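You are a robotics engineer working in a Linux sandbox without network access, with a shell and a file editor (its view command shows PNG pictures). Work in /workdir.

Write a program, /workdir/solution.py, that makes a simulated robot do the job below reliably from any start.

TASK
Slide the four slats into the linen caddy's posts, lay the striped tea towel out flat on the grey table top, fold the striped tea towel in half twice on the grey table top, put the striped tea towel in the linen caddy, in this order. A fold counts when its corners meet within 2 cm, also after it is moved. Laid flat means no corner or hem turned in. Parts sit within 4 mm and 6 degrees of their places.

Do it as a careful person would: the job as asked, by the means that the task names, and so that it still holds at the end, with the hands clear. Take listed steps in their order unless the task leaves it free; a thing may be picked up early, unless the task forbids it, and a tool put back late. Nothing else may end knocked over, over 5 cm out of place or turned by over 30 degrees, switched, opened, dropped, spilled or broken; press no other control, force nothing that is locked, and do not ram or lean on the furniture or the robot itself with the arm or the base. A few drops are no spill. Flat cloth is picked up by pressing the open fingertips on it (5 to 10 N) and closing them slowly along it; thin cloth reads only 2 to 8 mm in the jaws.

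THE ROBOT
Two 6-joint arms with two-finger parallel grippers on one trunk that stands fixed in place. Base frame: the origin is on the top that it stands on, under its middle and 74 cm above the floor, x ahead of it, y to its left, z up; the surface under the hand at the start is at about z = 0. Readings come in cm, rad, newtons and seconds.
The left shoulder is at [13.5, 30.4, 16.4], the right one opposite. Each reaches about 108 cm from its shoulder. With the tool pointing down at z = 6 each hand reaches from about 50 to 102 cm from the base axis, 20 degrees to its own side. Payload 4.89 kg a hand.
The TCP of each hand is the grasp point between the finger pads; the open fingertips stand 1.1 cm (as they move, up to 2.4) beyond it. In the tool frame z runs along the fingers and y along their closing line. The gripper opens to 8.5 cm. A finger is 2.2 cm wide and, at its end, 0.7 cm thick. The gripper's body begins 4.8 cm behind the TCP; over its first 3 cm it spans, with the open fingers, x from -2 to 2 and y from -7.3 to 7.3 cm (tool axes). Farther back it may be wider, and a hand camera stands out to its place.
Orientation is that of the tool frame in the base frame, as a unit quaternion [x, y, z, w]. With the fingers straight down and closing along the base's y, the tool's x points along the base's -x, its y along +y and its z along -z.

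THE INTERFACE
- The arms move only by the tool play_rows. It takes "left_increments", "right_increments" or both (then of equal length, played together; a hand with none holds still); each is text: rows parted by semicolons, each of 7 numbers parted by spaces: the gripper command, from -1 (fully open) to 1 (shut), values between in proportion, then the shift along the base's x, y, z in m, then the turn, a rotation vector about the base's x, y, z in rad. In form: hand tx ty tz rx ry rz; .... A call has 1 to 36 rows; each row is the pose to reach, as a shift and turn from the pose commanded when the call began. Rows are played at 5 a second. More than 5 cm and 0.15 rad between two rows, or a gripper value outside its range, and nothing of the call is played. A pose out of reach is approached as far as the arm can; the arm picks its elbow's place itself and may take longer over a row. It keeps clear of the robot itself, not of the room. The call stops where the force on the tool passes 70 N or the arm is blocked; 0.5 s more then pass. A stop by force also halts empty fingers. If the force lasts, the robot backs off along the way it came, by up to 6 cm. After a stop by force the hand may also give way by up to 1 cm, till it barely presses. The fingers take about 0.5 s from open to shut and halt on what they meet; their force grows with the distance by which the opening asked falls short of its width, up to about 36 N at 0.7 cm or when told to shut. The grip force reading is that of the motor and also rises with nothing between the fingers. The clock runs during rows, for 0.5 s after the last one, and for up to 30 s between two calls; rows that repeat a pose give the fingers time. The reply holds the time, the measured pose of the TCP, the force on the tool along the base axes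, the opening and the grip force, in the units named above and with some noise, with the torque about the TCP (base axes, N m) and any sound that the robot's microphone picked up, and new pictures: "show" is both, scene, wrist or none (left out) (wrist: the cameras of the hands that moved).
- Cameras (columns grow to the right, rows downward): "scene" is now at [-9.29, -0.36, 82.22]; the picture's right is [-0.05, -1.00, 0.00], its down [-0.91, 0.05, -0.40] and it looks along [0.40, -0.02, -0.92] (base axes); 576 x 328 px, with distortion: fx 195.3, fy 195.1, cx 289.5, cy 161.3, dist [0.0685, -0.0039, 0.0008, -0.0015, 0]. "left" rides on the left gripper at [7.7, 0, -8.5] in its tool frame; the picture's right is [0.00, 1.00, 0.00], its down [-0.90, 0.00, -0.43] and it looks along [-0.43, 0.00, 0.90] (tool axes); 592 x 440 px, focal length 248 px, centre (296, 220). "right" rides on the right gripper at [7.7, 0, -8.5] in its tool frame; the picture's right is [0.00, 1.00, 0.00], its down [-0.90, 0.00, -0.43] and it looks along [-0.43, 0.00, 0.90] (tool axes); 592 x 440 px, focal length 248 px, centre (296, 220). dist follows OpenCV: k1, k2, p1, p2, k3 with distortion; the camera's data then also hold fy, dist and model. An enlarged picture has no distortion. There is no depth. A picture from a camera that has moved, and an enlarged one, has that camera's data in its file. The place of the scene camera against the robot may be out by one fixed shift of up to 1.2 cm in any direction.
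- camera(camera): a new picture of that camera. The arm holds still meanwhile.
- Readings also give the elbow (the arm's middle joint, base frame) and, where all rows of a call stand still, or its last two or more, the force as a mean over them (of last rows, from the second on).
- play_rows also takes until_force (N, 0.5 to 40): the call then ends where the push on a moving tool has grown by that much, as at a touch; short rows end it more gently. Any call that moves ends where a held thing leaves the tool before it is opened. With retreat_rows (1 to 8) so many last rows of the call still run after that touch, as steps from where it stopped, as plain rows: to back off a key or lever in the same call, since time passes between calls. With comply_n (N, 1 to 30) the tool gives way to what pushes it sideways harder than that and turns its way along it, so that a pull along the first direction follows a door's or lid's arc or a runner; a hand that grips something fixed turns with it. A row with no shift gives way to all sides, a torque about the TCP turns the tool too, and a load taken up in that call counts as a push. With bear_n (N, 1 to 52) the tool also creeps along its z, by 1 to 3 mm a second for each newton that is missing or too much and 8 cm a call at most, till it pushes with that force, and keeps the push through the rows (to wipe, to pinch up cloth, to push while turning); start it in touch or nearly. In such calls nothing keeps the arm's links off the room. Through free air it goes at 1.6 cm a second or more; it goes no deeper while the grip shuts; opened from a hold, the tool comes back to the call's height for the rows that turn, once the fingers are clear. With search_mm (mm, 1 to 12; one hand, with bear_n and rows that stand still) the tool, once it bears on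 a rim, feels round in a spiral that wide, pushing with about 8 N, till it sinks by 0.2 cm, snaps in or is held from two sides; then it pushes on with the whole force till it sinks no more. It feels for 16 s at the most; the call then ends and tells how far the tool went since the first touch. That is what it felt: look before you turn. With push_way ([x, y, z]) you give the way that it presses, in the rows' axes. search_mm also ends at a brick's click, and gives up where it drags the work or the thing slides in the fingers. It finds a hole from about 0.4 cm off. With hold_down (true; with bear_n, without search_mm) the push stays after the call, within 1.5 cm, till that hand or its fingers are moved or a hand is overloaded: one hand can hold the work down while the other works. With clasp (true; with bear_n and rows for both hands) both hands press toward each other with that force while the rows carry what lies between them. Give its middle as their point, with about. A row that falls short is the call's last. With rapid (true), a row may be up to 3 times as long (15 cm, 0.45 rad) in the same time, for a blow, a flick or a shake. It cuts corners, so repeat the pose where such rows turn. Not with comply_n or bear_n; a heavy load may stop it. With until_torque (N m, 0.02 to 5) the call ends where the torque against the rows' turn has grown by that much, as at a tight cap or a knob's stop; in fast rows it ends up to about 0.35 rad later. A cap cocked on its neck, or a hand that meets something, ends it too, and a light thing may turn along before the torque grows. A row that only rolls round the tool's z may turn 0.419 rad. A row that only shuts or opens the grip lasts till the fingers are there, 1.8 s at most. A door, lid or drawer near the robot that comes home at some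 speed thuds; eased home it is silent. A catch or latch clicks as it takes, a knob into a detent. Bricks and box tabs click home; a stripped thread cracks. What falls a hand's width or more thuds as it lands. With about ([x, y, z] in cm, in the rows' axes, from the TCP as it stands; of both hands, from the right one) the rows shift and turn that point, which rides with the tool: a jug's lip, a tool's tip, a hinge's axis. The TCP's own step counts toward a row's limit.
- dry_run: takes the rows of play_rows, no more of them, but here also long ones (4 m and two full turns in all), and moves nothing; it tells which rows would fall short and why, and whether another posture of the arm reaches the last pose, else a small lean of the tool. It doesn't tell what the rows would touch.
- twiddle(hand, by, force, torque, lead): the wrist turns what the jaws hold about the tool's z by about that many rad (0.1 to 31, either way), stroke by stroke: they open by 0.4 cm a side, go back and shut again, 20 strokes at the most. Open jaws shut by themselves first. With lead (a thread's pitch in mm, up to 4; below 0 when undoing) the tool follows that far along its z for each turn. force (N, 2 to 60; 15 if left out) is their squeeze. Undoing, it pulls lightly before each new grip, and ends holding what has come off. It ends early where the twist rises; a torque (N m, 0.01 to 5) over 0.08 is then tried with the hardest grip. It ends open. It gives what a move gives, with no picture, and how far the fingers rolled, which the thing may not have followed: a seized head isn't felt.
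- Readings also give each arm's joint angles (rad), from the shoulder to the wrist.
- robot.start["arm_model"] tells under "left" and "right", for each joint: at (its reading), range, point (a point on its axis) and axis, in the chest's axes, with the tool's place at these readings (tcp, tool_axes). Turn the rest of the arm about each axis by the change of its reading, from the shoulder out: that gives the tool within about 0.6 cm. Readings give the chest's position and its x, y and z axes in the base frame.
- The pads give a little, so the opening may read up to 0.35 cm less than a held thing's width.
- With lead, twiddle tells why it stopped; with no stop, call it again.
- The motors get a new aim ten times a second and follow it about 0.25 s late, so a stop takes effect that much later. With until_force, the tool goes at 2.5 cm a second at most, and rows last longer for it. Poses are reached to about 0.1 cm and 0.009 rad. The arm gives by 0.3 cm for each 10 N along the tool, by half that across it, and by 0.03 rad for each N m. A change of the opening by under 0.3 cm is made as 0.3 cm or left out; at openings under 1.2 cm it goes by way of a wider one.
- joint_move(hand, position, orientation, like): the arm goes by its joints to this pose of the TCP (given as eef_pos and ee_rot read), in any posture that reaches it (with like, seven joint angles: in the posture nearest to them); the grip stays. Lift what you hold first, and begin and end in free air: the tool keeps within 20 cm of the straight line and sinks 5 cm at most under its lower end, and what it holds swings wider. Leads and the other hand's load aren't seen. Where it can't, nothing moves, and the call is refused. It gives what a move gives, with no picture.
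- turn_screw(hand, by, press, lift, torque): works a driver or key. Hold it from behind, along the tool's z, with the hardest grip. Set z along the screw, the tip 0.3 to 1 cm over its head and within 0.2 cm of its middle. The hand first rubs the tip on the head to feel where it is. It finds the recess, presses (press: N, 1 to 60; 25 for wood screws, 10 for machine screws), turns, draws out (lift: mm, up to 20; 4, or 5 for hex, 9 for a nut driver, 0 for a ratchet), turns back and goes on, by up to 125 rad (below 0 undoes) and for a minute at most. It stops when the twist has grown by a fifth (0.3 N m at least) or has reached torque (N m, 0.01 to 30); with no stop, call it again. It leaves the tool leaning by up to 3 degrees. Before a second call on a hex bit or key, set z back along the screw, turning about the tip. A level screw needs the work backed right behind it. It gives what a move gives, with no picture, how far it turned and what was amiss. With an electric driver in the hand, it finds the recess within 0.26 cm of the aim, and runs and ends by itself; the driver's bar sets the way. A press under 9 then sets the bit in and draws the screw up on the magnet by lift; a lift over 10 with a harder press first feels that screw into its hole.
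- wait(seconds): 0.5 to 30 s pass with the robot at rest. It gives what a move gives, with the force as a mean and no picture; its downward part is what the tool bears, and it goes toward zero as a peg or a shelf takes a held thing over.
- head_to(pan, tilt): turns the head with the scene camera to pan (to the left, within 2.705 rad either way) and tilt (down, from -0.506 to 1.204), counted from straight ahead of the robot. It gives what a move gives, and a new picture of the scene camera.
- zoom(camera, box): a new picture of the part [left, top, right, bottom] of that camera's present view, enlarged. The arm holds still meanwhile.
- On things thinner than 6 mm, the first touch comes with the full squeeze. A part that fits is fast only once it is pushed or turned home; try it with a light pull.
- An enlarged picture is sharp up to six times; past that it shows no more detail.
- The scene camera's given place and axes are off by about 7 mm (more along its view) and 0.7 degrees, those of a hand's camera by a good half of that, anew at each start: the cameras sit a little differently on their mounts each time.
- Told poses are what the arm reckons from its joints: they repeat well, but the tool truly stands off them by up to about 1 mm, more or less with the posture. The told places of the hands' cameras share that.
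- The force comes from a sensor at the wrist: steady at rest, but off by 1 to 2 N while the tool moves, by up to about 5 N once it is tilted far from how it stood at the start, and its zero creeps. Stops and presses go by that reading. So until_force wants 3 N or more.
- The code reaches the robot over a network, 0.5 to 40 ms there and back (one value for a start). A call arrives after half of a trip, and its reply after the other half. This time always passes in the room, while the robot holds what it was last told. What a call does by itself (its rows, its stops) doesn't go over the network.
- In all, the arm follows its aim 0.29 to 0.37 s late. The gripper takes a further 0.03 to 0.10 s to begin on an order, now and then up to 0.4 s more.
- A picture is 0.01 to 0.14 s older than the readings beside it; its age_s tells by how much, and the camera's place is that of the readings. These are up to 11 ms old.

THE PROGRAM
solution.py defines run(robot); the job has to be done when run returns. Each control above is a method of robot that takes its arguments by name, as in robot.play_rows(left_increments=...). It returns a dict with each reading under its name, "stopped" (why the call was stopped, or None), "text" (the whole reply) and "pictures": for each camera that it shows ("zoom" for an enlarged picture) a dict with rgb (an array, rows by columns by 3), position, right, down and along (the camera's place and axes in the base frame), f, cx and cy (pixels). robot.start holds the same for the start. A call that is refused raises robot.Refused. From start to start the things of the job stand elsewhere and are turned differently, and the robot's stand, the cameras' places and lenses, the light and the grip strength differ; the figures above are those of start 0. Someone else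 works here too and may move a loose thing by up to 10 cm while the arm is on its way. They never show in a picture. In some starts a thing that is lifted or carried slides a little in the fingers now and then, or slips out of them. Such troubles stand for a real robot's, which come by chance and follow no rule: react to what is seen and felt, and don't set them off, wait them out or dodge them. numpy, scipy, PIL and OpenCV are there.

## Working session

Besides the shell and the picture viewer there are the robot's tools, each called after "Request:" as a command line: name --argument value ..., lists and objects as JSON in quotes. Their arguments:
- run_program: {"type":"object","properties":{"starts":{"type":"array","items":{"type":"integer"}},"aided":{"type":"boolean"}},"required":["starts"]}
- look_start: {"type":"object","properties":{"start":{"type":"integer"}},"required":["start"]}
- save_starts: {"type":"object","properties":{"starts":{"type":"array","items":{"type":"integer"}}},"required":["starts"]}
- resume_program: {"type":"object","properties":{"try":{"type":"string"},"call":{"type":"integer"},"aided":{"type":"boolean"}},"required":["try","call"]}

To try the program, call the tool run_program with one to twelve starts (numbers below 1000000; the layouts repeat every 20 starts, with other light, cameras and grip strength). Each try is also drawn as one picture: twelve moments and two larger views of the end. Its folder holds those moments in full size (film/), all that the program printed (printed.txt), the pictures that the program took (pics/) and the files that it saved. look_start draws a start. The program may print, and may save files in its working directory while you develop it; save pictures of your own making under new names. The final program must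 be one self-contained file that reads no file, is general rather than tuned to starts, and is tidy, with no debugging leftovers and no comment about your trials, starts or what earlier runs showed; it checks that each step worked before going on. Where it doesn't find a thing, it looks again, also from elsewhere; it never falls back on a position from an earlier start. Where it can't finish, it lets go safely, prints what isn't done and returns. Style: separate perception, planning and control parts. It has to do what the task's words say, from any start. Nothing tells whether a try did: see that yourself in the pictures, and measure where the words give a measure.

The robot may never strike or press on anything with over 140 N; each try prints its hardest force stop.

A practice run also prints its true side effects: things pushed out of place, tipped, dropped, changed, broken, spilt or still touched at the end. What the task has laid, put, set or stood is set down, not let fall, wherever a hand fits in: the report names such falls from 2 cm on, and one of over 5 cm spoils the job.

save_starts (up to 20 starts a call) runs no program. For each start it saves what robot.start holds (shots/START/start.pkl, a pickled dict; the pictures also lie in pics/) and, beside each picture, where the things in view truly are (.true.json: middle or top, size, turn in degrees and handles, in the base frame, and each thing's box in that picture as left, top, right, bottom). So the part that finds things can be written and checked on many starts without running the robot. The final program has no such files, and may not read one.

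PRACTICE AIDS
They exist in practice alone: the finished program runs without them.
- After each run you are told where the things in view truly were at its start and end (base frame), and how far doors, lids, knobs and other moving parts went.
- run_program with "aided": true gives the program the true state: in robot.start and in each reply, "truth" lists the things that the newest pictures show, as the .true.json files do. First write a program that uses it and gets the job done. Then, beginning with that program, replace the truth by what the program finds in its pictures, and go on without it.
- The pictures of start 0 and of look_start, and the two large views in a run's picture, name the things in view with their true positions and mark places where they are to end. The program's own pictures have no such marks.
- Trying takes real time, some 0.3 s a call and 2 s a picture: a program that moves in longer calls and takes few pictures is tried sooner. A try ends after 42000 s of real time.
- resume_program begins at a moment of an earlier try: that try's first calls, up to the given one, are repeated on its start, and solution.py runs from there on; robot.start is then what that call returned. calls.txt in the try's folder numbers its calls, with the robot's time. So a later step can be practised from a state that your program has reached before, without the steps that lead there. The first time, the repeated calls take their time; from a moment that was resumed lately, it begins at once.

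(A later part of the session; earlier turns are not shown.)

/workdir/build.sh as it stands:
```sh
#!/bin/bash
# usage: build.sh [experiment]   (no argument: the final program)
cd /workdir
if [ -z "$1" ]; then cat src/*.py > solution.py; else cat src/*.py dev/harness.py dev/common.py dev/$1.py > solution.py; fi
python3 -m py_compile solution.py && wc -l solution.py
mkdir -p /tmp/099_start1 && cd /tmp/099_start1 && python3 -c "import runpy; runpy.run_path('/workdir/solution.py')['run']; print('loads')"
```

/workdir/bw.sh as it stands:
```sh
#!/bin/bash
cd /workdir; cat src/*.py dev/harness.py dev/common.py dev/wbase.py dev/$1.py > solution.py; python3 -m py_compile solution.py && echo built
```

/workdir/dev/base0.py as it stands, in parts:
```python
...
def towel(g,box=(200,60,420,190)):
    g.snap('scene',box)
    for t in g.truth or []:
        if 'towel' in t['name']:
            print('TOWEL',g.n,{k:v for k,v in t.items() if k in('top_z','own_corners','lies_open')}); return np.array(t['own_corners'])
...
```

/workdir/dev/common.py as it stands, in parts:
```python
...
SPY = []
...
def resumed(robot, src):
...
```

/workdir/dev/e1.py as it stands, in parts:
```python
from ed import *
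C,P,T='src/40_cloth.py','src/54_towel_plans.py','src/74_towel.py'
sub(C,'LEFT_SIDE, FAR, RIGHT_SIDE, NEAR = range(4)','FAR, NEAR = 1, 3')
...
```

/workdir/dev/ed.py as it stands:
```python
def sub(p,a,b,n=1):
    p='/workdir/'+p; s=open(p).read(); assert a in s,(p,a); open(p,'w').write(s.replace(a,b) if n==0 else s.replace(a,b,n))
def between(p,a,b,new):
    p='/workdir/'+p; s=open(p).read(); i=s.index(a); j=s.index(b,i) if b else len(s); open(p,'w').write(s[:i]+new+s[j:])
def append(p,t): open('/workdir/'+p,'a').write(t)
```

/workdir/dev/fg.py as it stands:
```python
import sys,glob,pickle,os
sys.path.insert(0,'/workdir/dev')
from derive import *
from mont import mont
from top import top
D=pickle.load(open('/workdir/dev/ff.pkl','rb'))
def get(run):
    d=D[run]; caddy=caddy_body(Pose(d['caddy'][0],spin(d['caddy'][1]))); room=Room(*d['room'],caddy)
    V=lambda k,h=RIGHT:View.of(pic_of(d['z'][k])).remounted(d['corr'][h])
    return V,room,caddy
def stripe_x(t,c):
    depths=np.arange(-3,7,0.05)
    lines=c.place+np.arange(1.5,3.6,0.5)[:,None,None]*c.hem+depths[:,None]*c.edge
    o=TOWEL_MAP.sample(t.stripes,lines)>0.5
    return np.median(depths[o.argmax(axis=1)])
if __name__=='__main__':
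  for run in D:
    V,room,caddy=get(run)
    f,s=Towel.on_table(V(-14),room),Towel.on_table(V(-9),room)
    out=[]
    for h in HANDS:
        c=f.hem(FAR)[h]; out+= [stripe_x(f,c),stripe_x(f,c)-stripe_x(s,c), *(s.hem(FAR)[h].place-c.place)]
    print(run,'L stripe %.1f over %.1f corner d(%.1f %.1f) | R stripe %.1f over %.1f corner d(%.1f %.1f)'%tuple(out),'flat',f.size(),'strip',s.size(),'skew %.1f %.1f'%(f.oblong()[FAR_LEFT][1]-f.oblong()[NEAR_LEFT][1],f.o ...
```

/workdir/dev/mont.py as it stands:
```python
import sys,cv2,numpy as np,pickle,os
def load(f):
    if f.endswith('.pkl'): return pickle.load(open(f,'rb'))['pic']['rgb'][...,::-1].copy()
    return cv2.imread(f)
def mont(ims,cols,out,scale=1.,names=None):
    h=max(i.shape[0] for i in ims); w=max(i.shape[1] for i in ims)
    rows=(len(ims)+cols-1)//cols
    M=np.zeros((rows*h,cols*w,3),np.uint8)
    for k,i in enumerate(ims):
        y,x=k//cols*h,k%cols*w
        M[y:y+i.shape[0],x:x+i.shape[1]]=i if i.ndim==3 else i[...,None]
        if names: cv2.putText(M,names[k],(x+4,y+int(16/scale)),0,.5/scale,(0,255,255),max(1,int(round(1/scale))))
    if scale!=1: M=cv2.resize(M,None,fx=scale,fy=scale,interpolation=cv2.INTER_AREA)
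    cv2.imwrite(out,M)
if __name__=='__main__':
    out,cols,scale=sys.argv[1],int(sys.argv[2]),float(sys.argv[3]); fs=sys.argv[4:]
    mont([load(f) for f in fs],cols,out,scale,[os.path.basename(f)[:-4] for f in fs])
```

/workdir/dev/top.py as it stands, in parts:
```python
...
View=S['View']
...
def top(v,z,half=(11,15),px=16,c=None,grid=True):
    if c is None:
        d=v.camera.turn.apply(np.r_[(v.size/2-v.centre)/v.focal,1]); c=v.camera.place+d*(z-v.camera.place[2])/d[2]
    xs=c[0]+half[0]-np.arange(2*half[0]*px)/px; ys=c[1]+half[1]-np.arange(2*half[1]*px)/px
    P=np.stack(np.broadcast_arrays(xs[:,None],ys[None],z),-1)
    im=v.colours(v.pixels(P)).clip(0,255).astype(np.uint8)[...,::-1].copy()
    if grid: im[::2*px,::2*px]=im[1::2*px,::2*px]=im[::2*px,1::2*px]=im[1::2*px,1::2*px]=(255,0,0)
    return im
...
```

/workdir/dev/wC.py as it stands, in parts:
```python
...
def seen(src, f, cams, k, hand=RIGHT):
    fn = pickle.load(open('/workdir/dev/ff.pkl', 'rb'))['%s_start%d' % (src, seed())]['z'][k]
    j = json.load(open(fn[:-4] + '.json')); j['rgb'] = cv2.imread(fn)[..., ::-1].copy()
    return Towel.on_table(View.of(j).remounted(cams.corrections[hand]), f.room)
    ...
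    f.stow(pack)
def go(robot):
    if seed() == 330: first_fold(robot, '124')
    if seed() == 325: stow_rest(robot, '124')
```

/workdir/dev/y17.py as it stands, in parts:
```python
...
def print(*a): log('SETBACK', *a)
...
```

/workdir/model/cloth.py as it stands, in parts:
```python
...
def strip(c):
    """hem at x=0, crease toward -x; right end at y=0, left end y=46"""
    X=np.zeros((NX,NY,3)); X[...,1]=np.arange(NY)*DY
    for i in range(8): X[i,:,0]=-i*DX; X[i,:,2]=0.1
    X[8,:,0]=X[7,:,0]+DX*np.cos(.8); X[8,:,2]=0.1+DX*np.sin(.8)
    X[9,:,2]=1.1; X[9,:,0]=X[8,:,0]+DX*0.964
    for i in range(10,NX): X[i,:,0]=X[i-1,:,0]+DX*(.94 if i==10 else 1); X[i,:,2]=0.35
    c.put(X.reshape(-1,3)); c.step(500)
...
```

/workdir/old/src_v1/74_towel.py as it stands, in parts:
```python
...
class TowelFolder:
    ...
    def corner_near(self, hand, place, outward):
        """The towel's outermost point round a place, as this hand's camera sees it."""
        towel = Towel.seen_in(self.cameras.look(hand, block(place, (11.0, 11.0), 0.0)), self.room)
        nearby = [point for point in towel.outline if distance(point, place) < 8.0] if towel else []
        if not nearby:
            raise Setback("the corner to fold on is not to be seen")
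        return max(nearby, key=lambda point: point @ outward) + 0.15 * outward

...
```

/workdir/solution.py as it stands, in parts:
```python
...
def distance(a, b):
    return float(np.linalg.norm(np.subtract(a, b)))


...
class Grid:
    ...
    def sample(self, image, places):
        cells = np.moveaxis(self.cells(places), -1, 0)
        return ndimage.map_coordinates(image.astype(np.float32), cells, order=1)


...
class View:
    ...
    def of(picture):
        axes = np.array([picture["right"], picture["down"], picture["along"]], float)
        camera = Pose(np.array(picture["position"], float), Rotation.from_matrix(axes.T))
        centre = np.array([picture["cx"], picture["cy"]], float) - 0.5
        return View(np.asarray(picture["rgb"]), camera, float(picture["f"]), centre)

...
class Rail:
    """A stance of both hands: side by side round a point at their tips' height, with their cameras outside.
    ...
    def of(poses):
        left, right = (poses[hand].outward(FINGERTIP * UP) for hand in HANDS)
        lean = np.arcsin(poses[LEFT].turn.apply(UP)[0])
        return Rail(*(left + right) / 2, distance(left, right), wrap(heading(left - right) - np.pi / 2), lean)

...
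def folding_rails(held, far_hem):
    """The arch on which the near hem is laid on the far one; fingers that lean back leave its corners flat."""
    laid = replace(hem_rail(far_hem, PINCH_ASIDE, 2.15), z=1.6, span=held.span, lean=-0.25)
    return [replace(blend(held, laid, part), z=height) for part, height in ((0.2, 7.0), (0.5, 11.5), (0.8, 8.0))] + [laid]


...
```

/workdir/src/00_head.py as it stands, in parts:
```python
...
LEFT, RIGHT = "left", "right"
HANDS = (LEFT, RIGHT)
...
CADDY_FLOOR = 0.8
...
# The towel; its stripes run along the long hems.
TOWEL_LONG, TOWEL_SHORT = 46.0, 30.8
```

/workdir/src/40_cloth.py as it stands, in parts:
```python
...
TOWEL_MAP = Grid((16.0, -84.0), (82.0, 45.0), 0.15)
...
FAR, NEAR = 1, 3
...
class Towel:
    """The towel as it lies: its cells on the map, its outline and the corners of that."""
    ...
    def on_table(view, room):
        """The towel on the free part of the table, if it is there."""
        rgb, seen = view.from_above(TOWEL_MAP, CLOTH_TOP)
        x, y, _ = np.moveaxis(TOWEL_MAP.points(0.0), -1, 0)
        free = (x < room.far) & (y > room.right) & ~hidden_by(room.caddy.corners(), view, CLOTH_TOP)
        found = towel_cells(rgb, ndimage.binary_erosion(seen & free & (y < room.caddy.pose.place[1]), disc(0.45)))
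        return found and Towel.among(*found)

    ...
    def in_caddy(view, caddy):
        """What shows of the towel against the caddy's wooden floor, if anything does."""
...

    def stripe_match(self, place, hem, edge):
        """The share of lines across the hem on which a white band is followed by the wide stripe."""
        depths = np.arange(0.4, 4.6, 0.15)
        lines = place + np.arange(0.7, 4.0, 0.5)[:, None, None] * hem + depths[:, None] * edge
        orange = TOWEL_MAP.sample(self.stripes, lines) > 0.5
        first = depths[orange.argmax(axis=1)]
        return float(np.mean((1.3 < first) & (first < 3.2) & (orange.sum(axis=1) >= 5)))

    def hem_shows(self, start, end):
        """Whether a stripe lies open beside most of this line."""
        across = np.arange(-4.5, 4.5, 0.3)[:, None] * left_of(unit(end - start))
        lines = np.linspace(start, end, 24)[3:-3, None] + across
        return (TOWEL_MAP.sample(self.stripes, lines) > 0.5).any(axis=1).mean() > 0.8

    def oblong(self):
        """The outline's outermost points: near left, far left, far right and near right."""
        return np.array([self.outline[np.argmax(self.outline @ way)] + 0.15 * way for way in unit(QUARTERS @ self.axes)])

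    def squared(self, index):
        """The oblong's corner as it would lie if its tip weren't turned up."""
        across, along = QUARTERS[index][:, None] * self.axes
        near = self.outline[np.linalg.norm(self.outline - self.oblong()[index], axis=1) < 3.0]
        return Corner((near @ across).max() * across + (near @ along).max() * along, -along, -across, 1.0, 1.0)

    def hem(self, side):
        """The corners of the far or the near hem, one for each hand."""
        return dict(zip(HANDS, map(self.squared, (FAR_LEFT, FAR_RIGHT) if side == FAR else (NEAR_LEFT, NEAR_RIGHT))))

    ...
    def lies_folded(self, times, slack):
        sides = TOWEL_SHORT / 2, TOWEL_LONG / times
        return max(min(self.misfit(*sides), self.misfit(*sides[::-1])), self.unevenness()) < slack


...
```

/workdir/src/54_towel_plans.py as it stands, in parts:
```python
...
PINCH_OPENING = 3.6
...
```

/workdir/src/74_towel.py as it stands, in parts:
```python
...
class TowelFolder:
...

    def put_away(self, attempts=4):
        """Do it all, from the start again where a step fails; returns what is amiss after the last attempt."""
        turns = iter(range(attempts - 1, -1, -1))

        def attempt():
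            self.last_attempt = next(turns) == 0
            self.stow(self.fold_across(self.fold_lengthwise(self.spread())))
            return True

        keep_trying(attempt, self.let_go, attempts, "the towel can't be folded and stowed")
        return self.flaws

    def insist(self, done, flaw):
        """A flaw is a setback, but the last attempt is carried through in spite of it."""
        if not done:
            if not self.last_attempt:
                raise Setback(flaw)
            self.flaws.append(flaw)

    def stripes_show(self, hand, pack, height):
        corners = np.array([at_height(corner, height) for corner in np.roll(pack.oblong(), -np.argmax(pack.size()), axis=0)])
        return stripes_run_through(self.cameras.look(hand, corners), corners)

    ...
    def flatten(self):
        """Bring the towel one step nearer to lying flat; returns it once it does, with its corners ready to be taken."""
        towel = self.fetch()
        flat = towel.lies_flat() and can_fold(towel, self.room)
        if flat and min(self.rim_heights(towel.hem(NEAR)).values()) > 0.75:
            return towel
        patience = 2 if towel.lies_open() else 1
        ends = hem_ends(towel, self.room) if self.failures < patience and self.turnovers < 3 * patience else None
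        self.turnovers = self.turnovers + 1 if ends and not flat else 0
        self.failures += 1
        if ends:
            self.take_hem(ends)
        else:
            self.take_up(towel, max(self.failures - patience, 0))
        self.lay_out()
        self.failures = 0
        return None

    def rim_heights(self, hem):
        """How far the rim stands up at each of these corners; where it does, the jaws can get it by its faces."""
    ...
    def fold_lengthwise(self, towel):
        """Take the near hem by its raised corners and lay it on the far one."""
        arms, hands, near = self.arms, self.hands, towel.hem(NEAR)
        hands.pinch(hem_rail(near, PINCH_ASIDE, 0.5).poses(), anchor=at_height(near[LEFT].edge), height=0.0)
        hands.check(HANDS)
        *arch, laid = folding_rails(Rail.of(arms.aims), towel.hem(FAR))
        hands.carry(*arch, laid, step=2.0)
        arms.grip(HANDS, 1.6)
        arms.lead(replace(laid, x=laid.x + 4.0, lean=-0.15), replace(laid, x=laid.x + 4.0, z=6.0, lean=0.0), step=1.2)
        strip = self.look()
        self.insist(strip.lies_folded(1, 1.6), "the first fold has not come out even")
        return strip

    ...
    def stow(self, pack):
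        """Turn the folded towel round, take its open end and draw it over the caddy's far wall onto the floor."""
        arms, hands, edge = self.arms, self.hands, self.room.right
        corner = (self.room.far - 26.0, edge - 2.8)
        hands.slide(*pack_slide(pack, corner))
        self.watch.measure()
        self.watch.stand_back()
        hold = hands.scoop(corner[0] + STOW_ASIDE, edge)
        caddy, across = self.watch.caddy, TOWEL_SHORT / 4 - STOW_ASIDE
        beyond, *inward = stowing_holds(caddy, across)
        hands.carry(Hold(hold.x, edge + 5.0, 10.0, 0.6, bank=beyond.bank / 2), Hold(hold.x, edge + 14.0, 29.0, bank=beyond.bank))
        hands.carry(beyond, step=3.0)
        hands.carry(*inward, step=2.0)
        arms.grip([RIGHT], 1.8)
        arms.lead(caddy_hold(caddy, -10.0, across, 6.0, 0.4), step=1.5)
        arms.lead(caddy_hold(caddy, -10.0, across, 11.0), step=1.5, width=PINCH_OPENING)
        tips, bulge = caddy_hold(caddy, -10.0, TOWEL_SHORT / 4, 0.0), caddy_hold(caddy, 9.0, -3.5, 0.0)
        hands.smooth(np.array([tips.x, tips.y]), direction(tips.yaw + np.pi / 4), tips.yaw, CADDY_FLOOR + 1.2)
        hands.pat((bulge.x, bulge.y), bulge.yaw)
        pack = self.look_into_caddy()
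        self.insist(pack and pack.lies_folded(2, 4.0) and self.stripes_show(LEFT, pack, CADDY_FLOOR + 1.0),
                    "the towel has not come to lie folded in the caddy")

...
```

```bash
cd /workdir && python3 - <<'E'
import sys; sys.path.insert(0,'dev')
from ed import *
sub('src/00_head.py','TOWEL_LONG, TOWEL_SHORT = 46.0, 30.8','TOWEL_LONG, TOWEL_SHORT = 46.0, 30.8\nHEM_BAND = 2.6')
between('src/40_cloth.py','    def stripe_match(self','    def hem_shows','''    def stripes_across(self, place, hem, edge, reach):
        """On lines across the hem near a corner: how far inside the first stripe begins, and how much stripe there is."""
        depths = np.arange(0.4, reach, 0.15)
        lines = place + np.arange(0.7, 4.0, 0.5)[:, None, None] * hem + depths[:, None] * edge
        orange = TOWEL_MAP.sample(self.stripes, lines) > 0.5
        return depths[orange.argmax(axis=1)], orange.sum(axis=1) * 0.15

    def stripe_match(self, place, hem, edge):
        """The share of lines across the hem on which a white band is followed by the wide stripe."""
        first, width = self.stripes_across(place, hem, edge, 4.6)
        return float(np.mean((1.3 < first) & (first < 3.2) & (width > 0.7)))

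''')
sub('src/40_cloth.py','''    def hem(self, side):''','''    def corner_near(self, place):
        return self.squared(np.argmin(np.linalg.norm(self.oblong() - place, axis=1)))

    def notch_near(self, place):
        """How deep the outline is notched at this corner, as it is where the layers have come apart."""
        return np.linalg.norm(self.outline - self.corner_near(place).place, axis=1).min()

    def has_met(self, corner):
        """Whether the upper layer's corner lies on this one: the outline shows an excess, the stripe a shortfall."""
        band = np.median(self.stripes_across(corner.place, corner.hem, corner.edge, 7.0)[0])
        return distance(self.corner_near(corner.place).place, corner.place) < 1.1 and abs(band - HEM_BAND) < 1.5

    def hem(self, side):''')
sub('src/74_towel.py','arms, hands, near = self.arms, self.hands, towel.hem(NEAR)','arms, hands, near, far = self.arms, self.hands, towel.hem(NEAR), towel.hem(FAR)')
sub('src/74_towel.py','folding_rails(Rail.of(arms.aims), towel.hem(FAR))','folding_rails(Rail.of(arms.aims), far)')
sub('src/74_towel.py','self.insist(strip.lies_folded(1, 1.6), "the first','self.insist(strip.lies_folded(1, 1.6) and all(map(strip.has_met, far.values())), "the first')
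sub('src/74_towel.py','''        self.insist(pack and pack.lies_folded(2, 4.0) and self.stripes_show(LEFT, pack, CADDY_FLOOR + 1.0),
                    "the towel has not come to lie folded in the caddy")''','''        self.insist(pack and pack.lies_folded(2, 4.0) and pack.notch_near((tips.x, tips.y)) < 1.5
                    and self.stripes_show(LEFT, pack, CADDY_FLOOR + 1.0), "the towel has not come to lie folded in the caddy")''')
sub('src/74_towel.py','def put_away(self, attempts=4):','def put_away(self, attempts=5):')
sub('src/74_towel.py','if flat and min(self.rim_heights(towel.hem(NEAR)).values()) > 0.75:','if flat and (self.last_attempt or min(self.rim_heights(towel.hem(NEAR)).values()) > 0.75):')
E
./build.sh; cp solution.py /tmp/new.py; cat > /tmp/q5.py <<'E'
import sys; sys.path.insert(0,'/workdir/dev')
import fg,runpy,numpy as np
from fg import D,get
N=runpy.run_path('/tmp/new.py'); T=N['Towel']
for run in D:
    V,room,caddy=get(run)
    f,s=T.on_table(V(-14),room),T.on_table(V(-9),room); o=fg.Towel.on_table(V(-14),room)
    same=[round(float(c.score),3) for c in f.corners]==[round(float(c.score),3) for c in o.corners]
    far=f.hem(1); c=T.in_caddy(V(-2,'left'),caddy); tip=N['caddy_hold'](caddy,-10,7.7,0)
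    print(run,same,[bool(s.has_met(k)) for k in far.values()],[(round(float(np.linalg.norm(s.corner_near(k.place).place-k.place)),1),round(float(np.median(s.stripes_across(k.place,k.hem,k.edge,7.)[0])),1)) for k in far.values()],'notch %.1f'%c.notch_near((tip.x,tip.y)))
E
python3 /tmp/q5.py; grep -n "def pinch" -A4 src/74_towel.py
```

```text
2130 solution.py
loads
117_start312 True [True, True] [(0.4, 3.1), (0.6, 3.4)] notch 0.9
117_start313 True [True, True] [(0.2, 3.3), (0.0, 3.1)] notch 1.0
117_start314 True [True, True] [(0.4, 3.4), (0.3, 3.1)] notch 0.9
117_start315 True [True, True] [(0.2, 3.3), (0.2, 3.0)] notch 0.4
117_start316 True [True, True] [(0.2, 3.0), (0.3, 3.0)] notch 0.3
117_start317 True [True, True] [(0.1, 3.0), (0.4, 3.3)] notch 0.5
117_start318 True [True, True] [(0.1, 2.5), (0.3, 3.1)] notch 0.4
117_start319 True [True, True] [(0.0, 3.1), (0.4, 3.1)] notch 0.5
117_start320 True [True, True] [(0.2, 3.1), (0.3, 3.1)] notch 0.6
117_start321 True [True, True] [(0.1, 3.3), (0.4, 3.1)] notch 0.6
117_start322 True [True, True] [(0.1, 3.1), (0.3, 2.8)] notch 0.5
117_start323 True [True, True] [(0.4, 3.3), (0.3, 2.8)] notch 0.4
124_start324 True [True, True] [(0.3, 3.3), (0.5, 3.1)] notch 0.7
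124_start325 True [True, False] [(0.5, 2.8), (1.5, 2.1)] notch 1.8
124_start326 True [True, True] [(0.2, 2.8), (0.3, 3.3)] notch 0.5
124_start327 True [True, True] [(0.1, 3.3), (0.4, 3.0)] notch 0.7
124_start328 True [True, True] [(0.2, 3.4), (0.5, 3.0)] notch 0.7
124_start329 True [True, True] [(0.2, 3.3), (0.4, 3.0)] notch 0.4
124_start330 True [False, True] [(2.8, 0.4), (0.4, 2.5)] notch 0.6
124_start331 True [True, True] [(0.1, 2.8), (0.5, 3.3)] notch 0.6
124_start332 True [True, True] [(0.7, 3.0), (0.5, 3.1)] notch 0.5
124_start333 True [True, True] [(0.3, 3.1), (0.2, 3.1)] notch 0.8
124_start334 True [True, True] [(0.2, 3.3), (0.5, 3.6)] notch 0.5
124_start335 True [True, True] [(0.2, 3.4), (0.5, 3.1)] notch 0.9
42:    def pinch(self, poses, width=PINCH_OPENING, anchor=0.0, height=CLEAR_HEIGHT):
43-        self.arms.travel({hand: pose.shifted(1.5 * UP) for hand, pose in poses.items()}, height, width=width)
44-        return self.close(poses, width, anchor)
45-
46-    def carry(self, *stances, step=2.5):
```

```bash
cd /workdir && python3 - <<'E'
import sys; sys.path.insert(0,'dev')
from ed import *
sub('src/74_towel.py','if flat and (self.last_attempt or min(self.rim_heights(towel.hem(NEAR)).values()) > 0.75):','if flat and (min(self.rim_heights(towel.hem(NEAR)).values()) > 0.75 or self.last_attempt):')
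sub('dev/wC.py','def go(robot):','''def redo(robot, src):
    arms, cams, watch, f = resumed(robot, src); arms.widths.update({h: PINCH_OPENING for h in HANDS})
    towel = seen(src, f, cams, -14)
    def spread(): del f.spread; return towel
    f.spread = spread
    fl = f.flatten
    def flatten():
        if SPY[0].n > 420: raise SystemExit
        return fl()
    f.flatten = flatten
    try: print(f.put_away())
    except SystemExit: print('cut short')
def go(robot):
    if N > 126: return redo(robot, '124')''')
E
./bw.sh wC
```

```text
built
```

Request:
resume_program --try "124_start330" --call 207

```text
start 330: the program ran to its end; ended at 731 s after 166 calls; force stops 0; side effects: none; picture: runs/127_start330/film.png
truly, at the start (base frame, cm): linen caddy middle [45.5, 7.5, 3.2], turned 90.0 degrees; long green slat middle [42.0, 23.6, 3.3], turned 176.0 degrees; short green slat middle [42.3, 27.0, 3.3], turned 176.0 degrees; short green slat middle [42.5, 30.4, 3.3], turned 176.0 degrees; long green slat middle [42.8, 33.8, 3.3], turned 176.0 degrees; striped tea towel middle [44.3, -27.4, 2.1], its own corners [[32.4, -29.8, 0.1], [35.9, -20.3, 0.1], [41.0, -20.1, 0.1], [53.1, -34.0, 0.1]], 21% lying open; grey table top top [27.0, -11.0, 0.0], turned 90.0 degrees; linen caddy top [45.5, 7.5, 0.8], turned 90.0 degrees; slat rack middle [42.4, 28.7, 1.1], turned 86.0 degrees
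truly, at the end (base frame, cm): linen caddy middle [45.5, 7.4, 3.2], turned 90.0 degrees; long green slat middle [45.5, -3.5, 3.3], turned 180.0 degrees; short green slat middle [59.5, 7.4, 3.3], turned 90.0 degrees; short green slat middle [31.7, 7.5, 3.3], turned 90.0 degrees; long green slat middle [45.5, 18.3, 3.3], turned 180.0 degrees; striped tea towel middle [45.9, 7.7, 1.2], its own corners [[34.3, 14.1, 2.0], [34.7, 14.3, 1.4], [34.4, 14.0, 1.1], [34.1, 14.4, 0.9]], 27% lying open; grey table top top [27.0, -11.0, 0.0], turned 90.0 degrees; linen caddy top [45.5, 7.4, 0.8], turned 90.0 degrees; slat rack middle [42.4, 28.5, 1.1], turned 86.0 degrees
Setback: the first fold has not come out even
[]
```

```bash
cd /workdir && ./build.sh; cat > dev/sq.py <<'E'
import sys,glob,pickle; sys.path.insert(0,'/workdir/dev')
from top import *
ims=[];names=[]
for d in sys.argv[2:]:
  for f in sorted(glob.glob(f'/workdir/runs/{d}/snap_*.pkl'),key=lambda f:int(f.split('_')[-1][:-4])):
    s=pickle.load(open(f,'rb'))
    if 'glance' not in s['who'] and 'overview' not in s['who']: continue
    v=View.of(s['pic']); ims.append(top(v,0.3,(24,36),4,c=np.array([46,-38,0]),grid=False)); names.append(d[-3:]+' '+f.split('_')[-1][:-4])
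mont(ims,6,sys.argv[1],1.,names)
E
python3 dev/sq.py v/a.png 127_start330; grep -E "hem_ends|second_hold|SETBACK|first_holds" runs/127_start330/log.txt | cut -c1-140 | head -40
```

```text
2130 solution.py
loads
  > hem_ends {left: Corner([66.21, -13.11], [0.0, -1.0], [-0.97, 0.22], 0.687, 1.000), right: Corner([64.93, -58.43], [0.11, 0.99], [-0.99, 
  > hem_ends {left: Corner([60.6, -11.89], [0.21, -0.98], [-1.0, -0.04], 1.010, 1.000), right: Corner([64.45, -56.98], [0.0, 1.0], [-1.0, -0
```

View /workdir/v/a.png

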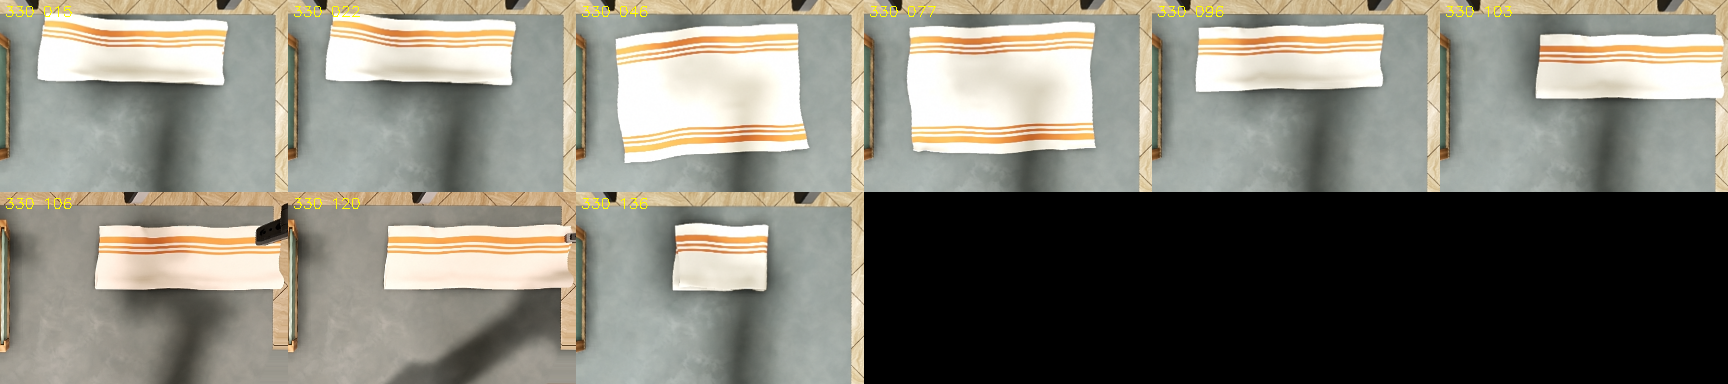

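```bash
cd /workdir && ./build.sh && cp solution.py old/final_v4.py && cp -r src old/src_v18 && grep -c "" solution.py && grep -nE "open\(|pickle|truth|SPY" solution.py | grep -v lies_open; awk 'length>130' solution.py | wc -l
```

```text
2130 solution.py
loads
2130
0
```

Request:
run_program --starts '[336,337,338,339,340,341,342,343,344,345,346,347]'

```text
start 336: the program ran to its end; ended at 574 s after 293 calls; force stops 0; side effects: none; picture: runs/128_start336/film.png
truly, at the start (base frame, cm): linen caddy middle [45.5, 7.5, 3.2], turned 90.0 degrees; long green slat middle [46.4, 24.2, 3.3], turned 180.0 degrees; short green slat middle [46.4, 27.6, 3.3], turned 180.0 degrees; short green slat middle [46.4, 31.0, 3.3], turned 180.0 degrees; long green slat middle [46.5, 34.4, 3.3], turned 180.0 degrees; striped tea towel middle [44.3, -27.4, 2.1], its own corners [[32.4, -29.8, 0.1], [35.9, -20.3, 0.1], [41.0, -20.1, 0.1], [53.1, -34.0, 0.1]], 21% lying open; grey table top top [27.0, -11.0, 0.0], turned 90.0 degrees; linen caddy top [45.5, 7.5, 0.8], turned 90.0 degrees; slat rack middle [46.4, 29.3, 1.1], turned 90.0 degrees
truly, at the end (base frame, cm): linen caddy middle [45.5, 7.5, 3.2], turned 90.0 degrees; long green slat middle [45.5, -3.4, 3.3], turned 180.0 degrees; short green slat middle [59.5, 7.6, 3.3], turned 90.0 degrees; short green slat middle [31.5, 7.7, 3.3], turned 90.0 degrees; long green slat middle [45.6, 18.5, 3.3], turned 180.0 degrees; striped tea towel middle [45.3, 7.7, 1.3], its own corners [[33.0, 12.6, 1.3], [33.6, 13.2, 1.5], [33.4, 14.2, 1.1], [33.5, 14.0, 1.2]], 28% lying open; grey table top top [27.0, -11.0, 0.0], turned 90.0 degrees; linen caddy top [45.5, 7.5, 0.8], turned 90.0 degrees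; slat rack middle [46.4, 29.5, 1.1], turned 90.0 degrees
Done: the folded towel lies in the finished caddy.

start 337: the program ran to its end; ended at 578 s after 291 calls; force stops 0; side effects: none; picture: runs/128_start337/film.png
truly, at the start (base frame, cm): linen caddy middle [45.5, 7.5, 3.2], turned 90.0 degrees; long green slat middle [43.5, 23.1, 3.3], turned 179.0 degrees; short green slat middle [43.6, 26.5, 3.3], turned 179.0 degrees; short green slat middle [43.6, 29.9, 3.3], turned 179.0 degrees; long green slat middle [43.7, 33.3, 3.3], turned 179.0 degrees; striped tea towel middle [44.3, -27.4, 2.1], its own corners [[32.4, -29.8, 0.1], [35.9, -20.3, 0.1], [41.0, -20.1, 0.1], [53.1, -34.0, 0.1]], 21% lying open; grey table top top [27.0, -11.0, 0.0], turned 90.0 degrees; linen caddy top [45.5, 7.5, 0.8], turned 90.0 degrees; slat rack middle [43.6, 28.2, 1.1], turned 89.0 degrees
truly, at the end (base frame, cm): linen caddy middle [45.5, 7.5, 3.2], turned 90.0 degrees; long green slat middle [45.5, -3.5, 3.3], turned 180.0 degrees; short green slat middle [59.4, 7.5, 3.3], turned 90.0 degrees; short green slat middle [31.5, 7.5, 3.3], turned 90.0 degrees; long green slat middle [45.5, 18.5, 3.3], turned 180.0 degrees; striped tea towel middle [45.2, 7.8, 1.4], its own corners [[33.5, 14.0, 1.3], [33.8, 14.6, 1.4], [33.8, 14.3, 0.9], [34.0, 13.8, 1.1]], 25% lying open; grey table top top [27.0, -11.0, 0.0], turned 90.0 degrees; linen caddy top [45.5, 7.5, 0.8], turned 90.0 degrees; slat rack middle [43.6, 28.3, 1.1], turned 89.0 degrees
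Done: the folded towel lies in the finished caddy.

start 338: the program ran to its end; ended at 1306 s after 637 calls; force stops 0; side effects: none; picture: runs/128_start338/film.png
truly, at the start (base frame, cm): linen caddy middle [45.5, 7.5, 3.2], turned 90.0 degrees; long green slat middle [45.8, 23.0, 3.3], turned -177.0 degrees; short green slat middle [45.6, 26.4, 3.3], turned -177.0 degrees; short green slat middle [45.5, 29.8, 3.3], turned -177.0 degrees; long green slat middle [45.3, 33.2, 3.3], turned -177.0 degrees; striped tea towel middle [44.3, -27.4, 2.1], its own corners [[32.4, -29.8, 0.1], [35.9, -20.3, 0.1], [41.0, -20.1, 0.1], [53.1, -34.0, 0.1]], 21% lying open; grey table top top [27.0, -11.0, 0.0], turned 90.0 degrees; linen caddy top [45.5, 7.5, 0.8], turned 90.0 degrees; slat rack middle [45.6, 28.1, 1.1], turned 93.0 degrees
truly, at the end (base frame, cm): linen caddy middle [45.4, 7.5, 3.2], turned 90.0 degrees; long green slat middle [45.3, -3.5, 3.3], turned 180.0 degrees; short green slat middle [59.3, 7.4, 3.3], turned -90.0 degrees; short green slat middle [31.5, 7.6, 3.3], turned -90.0 degrees; long green slat middle [45.3, 18.4, 3.3], turned 180.0 degrees; striped tea towel middle [45.3, 8.1, 1.3], its own corners [[33.1, 14.1, 1.1], [33.4, 13.6, 1.2], [33.6, 13.6, 1.4], [33.8, 13.8, 1.4]], 26% lying open; grey table top top [27.0, -11.0, 0.0], turned 90.0 degrees; linen caddy top [45.4, 7.5, 0.8], turned 90.0 degrees; slat rack middle [45.5, 28.1, 1.1], turned 93.0 degrees
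Setback: stopped in row 11 (left hand): the held thing left the tool; the commanded pose is now the measured one
Setback: the second fold has not come out even
Setback: stopped in row 1 (right hand): the held thing left the tool; the commanded pose is now the measured one
Done: the folded towel lies in the finished caddy.

start 339: the program ran to its end; ended at 553 s after 287 calls; force stops 0; side effects: none; picture: runs/128_start339/film.png
truly, at the start (base frame, cm): linen caddy middle [49.2, 6.7, 3.2], turned 93.0 degrees; long green slat middle [49.6, 23.0, 3.3], turned 179.0 degrees; short green slat middle [49.6, 26.4, 3.3], turned 179.0 degrees; short green slat middle [49.6, 29.8, 3.3], turned 179.0 degrees; long green slat middle [49.7, 33.2, 3.3], turned 179.0 degrees; striped tea towel middle [44.3, -27.4, 2.1], its own corners [[32.4, -29.8, 0.1], [35.9, -20.3, 0.1], [41.0, -20.1, 0.1], [53.1, -34.0, 0.1]], 21% lying open; grey table top top [27.0, -11.0, 0.0], turned 90.0 degrees; linen caddy top [49.2, 6.7, 0.8], turned 93.0 degrees; slat rack middle [49.6, 28.1, 1.1], turned 89.0 degrees
truly, at the end (base frame, cm): linen caddy middle [49.2, 6.7, 3.2], turned 93.0 degrees; long green slat middle [49.7, -4.3, 3.3], turned -177.0 degrees; short green slat middle [63.1, 7.5, 3.3], turned 93.0 degrees; short green slat middle [35.3, 5.8, 3.3], turned 93.0 degrees; long green slat middle [48.6, 17.6, 3.3], turned -177.0 degrees; striped tea towel middle [48.4, 6.1, 1.5], its own corners [[37.5, 12.4, 1.2], [37.4, 12.9, 1.3], [36.2, 11.5, 1.3], [36.5, 11.8, 1.3]], 26% lying open; grey table top top [27.0, -11.0, 0.0], turned 90.0 degrees; linen caddy top [49.2, 6.7, 0.8], turned 93.0 degrees; slat rack middle [49.6, 28.0, 1.1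], turned 89.0 degrees
Done: the folded towel lies in the finished caddy.

start 340: the program ran to its end; ended at 703 s after 396 calls; force stops 0; side effects: none; picture: runs/128_start340/film.png
truly, at the start (base frame, cm): linen caddy middle [49.1, 16.6, 3.2], turned 97.0 degrees; long green slat middle [45.5, 32.9, 3.3], turned -180.0 degrees; short green slat middle [45.5, 36.3, 3.3], turned -180.0 degrees; short green slat middle [45.5, 39.7, 3.3], turned -180.0 degrees; long green slat middle [45.5, 43.1, 3.3], turned -180.0 degrees; striped tea towel middle [44.3, -17.4, 2.1], its own corners [[32.4, -19.8, 0.1], [35.9, -10.3, 0.1], [41.0, -10.1, 0.1], [53.1, -24.0, 0.1]], 21% lying open; grey table top top [27.0, -1.0, 0.0], turned 90.0 degrees; linen caddy top [49.1, 16.6, 0.8], turned 97.0 degrees; slat rack middle [45.5, 38.0, 1.1], turned 90.0 degrees
truly, at the end (base frame, cm): linen caddy middle [49.1, 16.6, 3.2], turned 97.0 degrees; long green slat middle [50.4, 5.8, 3.3], turned -173.0 degrees; short green slat middle [63.0, 18.2, 3.3], turned 97.0 degrees; short green slat middle [35.3, 14.9, 3.3], turned 97.0 degrees; long green slat middle [47.8, 27.5, 3.3], turned -173.0 degrees; striped tea towel middle [49.1, 16.7, 1.3], its own corners [[37.2, 21.0, 1.2], [36.9, 21.5, 1.5], [36.4, 21.4, 0.9], [36.5, 21.4, 1.1]], 27% lying open; grey table top top [27.0, -1.0, 0.0], turned 90.0 degrees; linen caddy top [49.1, 16.6, 0.8], turned 97.0 degrees; slat rack middle [45.5, 38.2, 1.1], turned 90.0 degrees
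Setback: the slat doesn't enter the grooves
Done: the folded towel lies in the finished caddy.

start 341: the program ran to its end; ended at 582 s after 293 calls; force stops 0; side effects: none; picture: runs/128_start341/film.png
truly, at the start (base frame, cm): linen caddy middle [46.4, 8.2, 3.2], turned 91.0 degrees; long green slat middle [46.7, 23.8, 3.3], turned -177.0 degrees; short green slat middle [46.6, 27.2, 3.3], turned -177.0 degrees; short green slat middle [46.4, 30.6, 3.3], turned -177.0 degrees; long green slat middle [46.2, 34.0, 3.3], turned -177.0 degrees; striped tea towel middle [44.3, -27.4, 2.1], its own corners [[32.4, -29.8, 0.1], [35.9, -20.3, 0.1], [41.0, -20.1, 0.1], [53.1, -34.0, 0.1]], 21% lying open; grey table top top [27.0, -11.0, 0.0], turned 90.0 degrees; linen caddy top [46.4, 8.2, 0.8], turned 91.0 degrees; slat rack middle [46.5, 28.9, 1.1], turned 93.0 degrees
truly, at the end (base frame, cm): linen caddy middle [46.4, 8.2, 3.2], turned 91.0 degrees; long green slat middle [46.6, -2.8, 3.3], turned -179.0 degrees; short green slat middle [60.3, 8.4, 3.3], turned -89.0 degrees; short green slat middle [32.5, 8.1, 3.3], turned -89.0 degrees; long green slat middle [46.1, 19.2, 3.3], turned -179.0 degrees; striped tea towel middle [46.1, 8.2, 1.4], its own corners [[34.5, 13.7, 1.4], [34.8, 14.2, 1.6], [34.3, 14.9, 1.0], [34.5, 14.8, 1.1]], 26% lying open; grey table top top [27.0, -11.0, 0.0], turned 90.0 degrees; linen caddy top [46.4, 8.2, 0.8], turned 91.0 degrees; slat rack middle [46.5, 29.0, 1.1], turned 93.0 degrees
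Done: the folded towel lies in the finished caddy.

start 342: the program ran to its end; ended at 1101 s after 538 calls; force stops 0; side effects: none; picture: runs/128_start342/film.png
truly, at the start (base frame, cm): linen caddy middle [46.8, 7.6, 3.2], turned 90.0 degrees; long green slat middle [46.1, 24.2, 3.3], turned 174.0 degrees; short green slat middle [46.5, 27.6, 3.3], turned 174.0 degrees; short green slat middle [46.9, 30.9, 3.3], turned 174.0 degrees; long green slat middle [47.2, 34.3, 3.3], turned 174.0 degrees; striped tea towel middle [44.3, -27.4, 2.1], its own corners [[32.4, -29.8, 0.1], [35.9, -20.3, 0.1], [41.0, -20.1, 0.1], [53.1, -34.0, 0.1]], 21% lying open; grey table top top [27.0, -11.0, 0.0], turned 90.0 degrees; linen caddy top [46.8, 7.6, 0.8], turned 90.0 degrees; slat rack middle [46.7, 29.3, 1.1], turned 84.0 degrees
truly, at the end (base frame, cm): linen caddy middle [46.8, 7.6, 3.2], turned 90.0 degrees; long green slat middle [46.8, -3.4, 3.3], turned -180.0 degrees; short green slat middle [60.8, 7.5, 3.3], turned 90.0 degrees; short green slat middle [32.8, 7.5, 3.3], turned 90.0 degrees; long green slat middle [46.7, 18.5, 3.3], turned -180.0 degrees; striped tea towel middle [46.4, 7.8, 1.2], its own corners [[34.8, 13.6, 1.6], [34.8, 13.2, 1.4], [34.4, 13.4, 1.1], [34.1, 13.4, 0.9]], 26% lying open; grey table top top [27.0, -11.0, 0.0], turned 90.0 degrees; linen caddy top [46.8, 7.6, 0.8], turned 90.0 degrees; slat rack middle [46.7, 29.1, 1.1], turned 84.0 degrees
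Setback: the second fold has not come out even
Setback: no second corner is within reach
Done: the folded towel lies in the finished caddy.

start 343: the program ran to its end; ended at 651 s after 321 calls; force stops 0; side effects: none; picture: runs/128_start343/film.png
truly, at the start (base frame, cm): linen caddy middle [46.7, 8.1, 3.2], turned 89.0 degrees; long green slat middle [48.4, 23.9, 3.3], turned -178.0 degrees; short green slat middle [48.3, 27.3, 3.3], turned -178.0 degrees; short green slat middle [48.2, 30.7, 3.3], turned -178.0 degrees; long green slat middle [48.1, 34.1, 3.3], turned -178.0 degrees; striped tea towel middle [44.3, -27.4, 2.1], its own corners [[32.4, -29.8, 0.1], [35.9, -20.3, 0.1], [41.0, -20.1, 0.1], [53.1, -34.0, 0.1]], 21% lying open; grey table top top [27.0, -11.0, 0.0], turned 90.0 degrees; linen caddy top [46.7, 8.1, 0.8], turned 89.0 degrees; slat rack middle [48.2, 29.0, 1.1], turned 92.0 degrees
truly, at the end (base frame, cm): linen caddy middle [46.8, 8.2, 3.2], turned 89.0 degrees; long green slat middle [46.7, -2.7, 3.3], turned 179.0 degrees; short green slat middle [60.8, 8.0, 3.3], turned -91.0 degrees; short green slat middle [32.9, 8.5, 3.3], turned -91.0 degrees; long green slat middle [47.0, 19.2, 3.3], turned 179.0 degrees; striped tea towel middle [47.2, 8.4, 1.3], its own corners [[35.6, 15.2, 1.7], [35.7, 15.1, 1.2], [35.9, 15.0, 1.1], [35.9, 15.1, 0.9]], 26% lying open; grey table top top [27.0, -11.0, 0.0], turned 90.0 degrees; linen caddy top [46.8, 8.2, 0.8], turned 89.0 degrees; slat rack middle [48.2, 29.3, 1.1], turned 92.0 degrees
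Done: the folded towel lies in the finished caddy.

start 344: the program ran to its end; ended at 625 s after 320 calls; force stops 0; side effects: none; picture: runs/128_start344/film.png
truly, at the start (base frame, cm): linen caddy middle [54.1, 16.8, 3.2], turned 93.0 degrees; long green slat middle [47.8, 34.2, 3.3], turned -173.0 degrees; short green slat middle [47.4, 37.6, 3.3], turned -173.0 degrees; short green slat middle [47.0, 41.0, 3.3], turned -173.0 degrees; long green slat middle [46.6, 44.3, 3.3], turned -173.0 degrees; striped tea towel middle [49.3, -17.4, 2.1], its own corners [[37.4, -19.8, 0.1], [40.9, -10.3, 0.1], [46.0, -10.1, 0.1], [58.1, -24.0, 0.1]], 21% lying open; grey table top top [32.0, -1.0, 0.0], turned 90.0 degrees; linen caddy top [54.1, 16.8, 0.8], turned 93.0 degrees; slat rack middle [47.2, 39.3, 1.1], turned 97.0 degrees
truly, at the end (base frame, cm): linen caddy middle [54.1, 16.8, 3.2], turned 93.0 degrees; long green slat middle [54.6, 5.8, 3.3], turned -177.0 degrees; short green slat middle [68.0, 17.4, 3.3], turned -87.0 degrees; short green slat middle [40.2, 16.1, 3.3], turned -87.0 degrees; long green slat middle [53.6, 27.7, 3.3], turned -177.0 degrees; striped tea towel middle [54.1, 16.8, 1.2], its own corners [[42.2, 22.7, 1.5], [42.5, 22.6, 1.3], [42.5, 23.0, 1.1], [42.4, 23.2, 0.9]], 27% lying open; grey table top top [32.0, -1.0, 0.0], turned 90.0 degrees; linen caddy top [54.1, 16.8, 0.8], turned 93.0 degrees; slat rack middle [47.2, 39.2, 1.1], turned 97.0 degrees
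Done: the folded towel lies in the finished caddy.

start 345: the program ran to its end; ended at 577 s after 291 calls; force stops 0; side effects: none; picture: runs/128_start345/film.png
truly, at the start (base frame, cm): linen caddy middle [45.5, 7.5, 3.2], turned 90.0 degrees; long green slat middle [42.3, 23.8, 3.3], turned 176.0 degrees; short green slat middle [42.6, 27.2, 3.3], turned 176.0 degrees; short green slat middle [42.8, 30.6, 3.3], turned 176.0 degrees; long green slat middle [43.0, 34.0, 3.3], turned 176.0 degrees; striped tea towel middle [44.3, -27.4, 2.1], its own corners [[32.4, -29.8, 0.1], [35.9, -20.3, 0.1], [41.0, -20.1, 0.1], [53.1, -34.0, 0.1]], 21% lying open; grey table top top [27.0, -11.0, 0.0], turned 90.0 degrees; linen caddy top [45.5, 7.5, 0.8], turned 90.0 degrees; slat rack middle [42.7, 28.9, 1.1], turned 86.0 degrees
truly, at the end (base frame, cm): linen caddy middle [45.5, 7.5, 3.2], turned 90.0 degrees; long green slat middle [45.4, -3.5, 3.3], turned 180.0 degrees; short green slat middle [59.5, 7.3, 3.3], turned 90.0 degrees; short green slat middle [31.6, 7.4, 3.3], turned 90.0 degrees; long green slat middle [45.4, 18.5, 3.3], turned 180.0 degrees; striped tea towel middle [45.4, 7.9, 1.4], its own corners [[33.3, 14.0, 1.3], [34.2, 14.4, 1.5], [33.9, 14.7, 1.0], [33.9, 14.3, 1.2]], 26% lying open; grey table top top [27.0, -11.0, 0.0], turned 90.0 degrees; linen caddy top [45.5, 7.5, 0.8], turned 90.0 degrees; slat rack middle [42.7, 28.9, 1.1], turned 86.0 degrees
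Done: the folded towel lies in the finished caddy.

start 346: the program ran to its end; ended at 568 s after 286 calls; force stops 0; side effects: none; picture: runs/128_start346/film.png
truly, at the start (base frame, cm): linen caddy middle [45.5, 7.5, 3.2], turned 90.0 degrees; long green slat middle [44.4, 23.2, 3.3], turned -176.0 degrees; short green slat middle [44.2, 26.6, 3.3], turned -176.0 degrees; short green slat middle [44.0, 30.0, 3.3], turned -176.0 degrees; long green slat middle [43.8, 33.4, 3.3], turned -176.0 degrees; striped tea towel middle [44.3, -27.4, 2.1], its own corners [[32.4, -29.8, 0.1], [35.9, -20.3, 0.1], [41.0, -20.1, 0.1], [53.1, -34.0, 0.1]], 21% lying open; grey table top top [27.0, -11.0, 0.0], turned 90.0 degrees; linen caddy top [45.5, 7.5, 0.8], turned 90.0 degrees; slat rack middle [44.1, 28.3, 1.1], turned 94.0 degrees
truly, at the end (base frame, cm): linen caddy middle [45.5, 7.5, 3.2], turned 90.0 degrees; long green slat middle [45.6, -3.5, 3.3], turned -180.0 degrees; short green slat middle [59.4, 7.6, 3.3], turned -90.0 degrees; short green slat middle [31.6, 7.6, 3.3], turned -90.0 degrees; long green slat middle [45.6, 18.4, 3.3], turned 180.0 degrees; striped tea towel middle [45.2, 7.9, 1.5], its own corners [[34.5, 14.1, 1.3], [34.4, 14.7, 1.6], [33.3, 14.0, 1.3], [33.5, 13.8, 1.4]], 25% lying open; grey table top top [27.0, -11.0, 0.0], turned 90.0 degrees; linen caddy top [45.5, 7.5, 0.8], turned 90.0 degrees; slat rack middle [44.1, 28.4, 1.1], turned 93.0 degrees
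Done: the folded towel lies in the finished caddy.

start 347: the program ran to its end; ended at 582 s after 293 calls; force stops 0; side effects: none; picture: runs/128_start347/film.png
truly, at the start (base frame, cm): linen caddy middle [40.5, 7.5, 3.2], turned 90.0 degrees; long green slat middle [42.6, 23.0, 3.3], turned -178.0 degrees; short green slat middle [42.5, 26.4, 3.3], turned -178.0 degrees; short green slat middle [42.4, 29.8, 3.3], turned -178.0 degrees; long green slat middle [42.3, 33.2, 3.3], turned -178.0 degrees; striped tea towel middle [39.3, -27.4, 2.1], its own corners [[27.4, -29.8, 0.1], [30.9, -20.3, 0.1], [36.0, -20.1, 0.1], [48.1, -34.0, 0.1]], 21% lying open; grey table top top [22.0, -11.0, 0.0], turned 90.0 degrees; linen caddy top [40.5, 7.5, 0.8], turned 90.0 degrees; slat rack middle [42.4, 28.1, 1.1], turned 92.0 degrees
truly, at the end (base frame, cm): linen caddy middle [40.6, 7.4, 3.2], turned 90.0 degrees; long green slat middle [40.5, -3.6, 3.3], turned 180.0 degrees; short green slat middle [54.5, 7.3, 3.3], turned -90.0 degrees; short green slat middle [26.7, 7.3, 3.3], turned -90.0 degrees; long green slat middle [40.5, 18.4, 3.3], turned -180.0 degrees; striped tea towel middle [40.4, 7.6, 1.3], its own corners [[28.2, 13.1, 1.3], [29.0, 14.0, 1.5], [28.3, 13.7, 1.0], [28.6, 13.6, 1.1]], 27% lying open; grey table top top [22.0, -11.0, 0.0], turned 90.0 degrees; linen caddy top [40.6, 7.4, 0.8], turned 90.0 degrees; slat rack middle [42.4, 28.1, 1.1], turned 92.0 degrees
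Done: the folded towel lies in the finished caddy.
```

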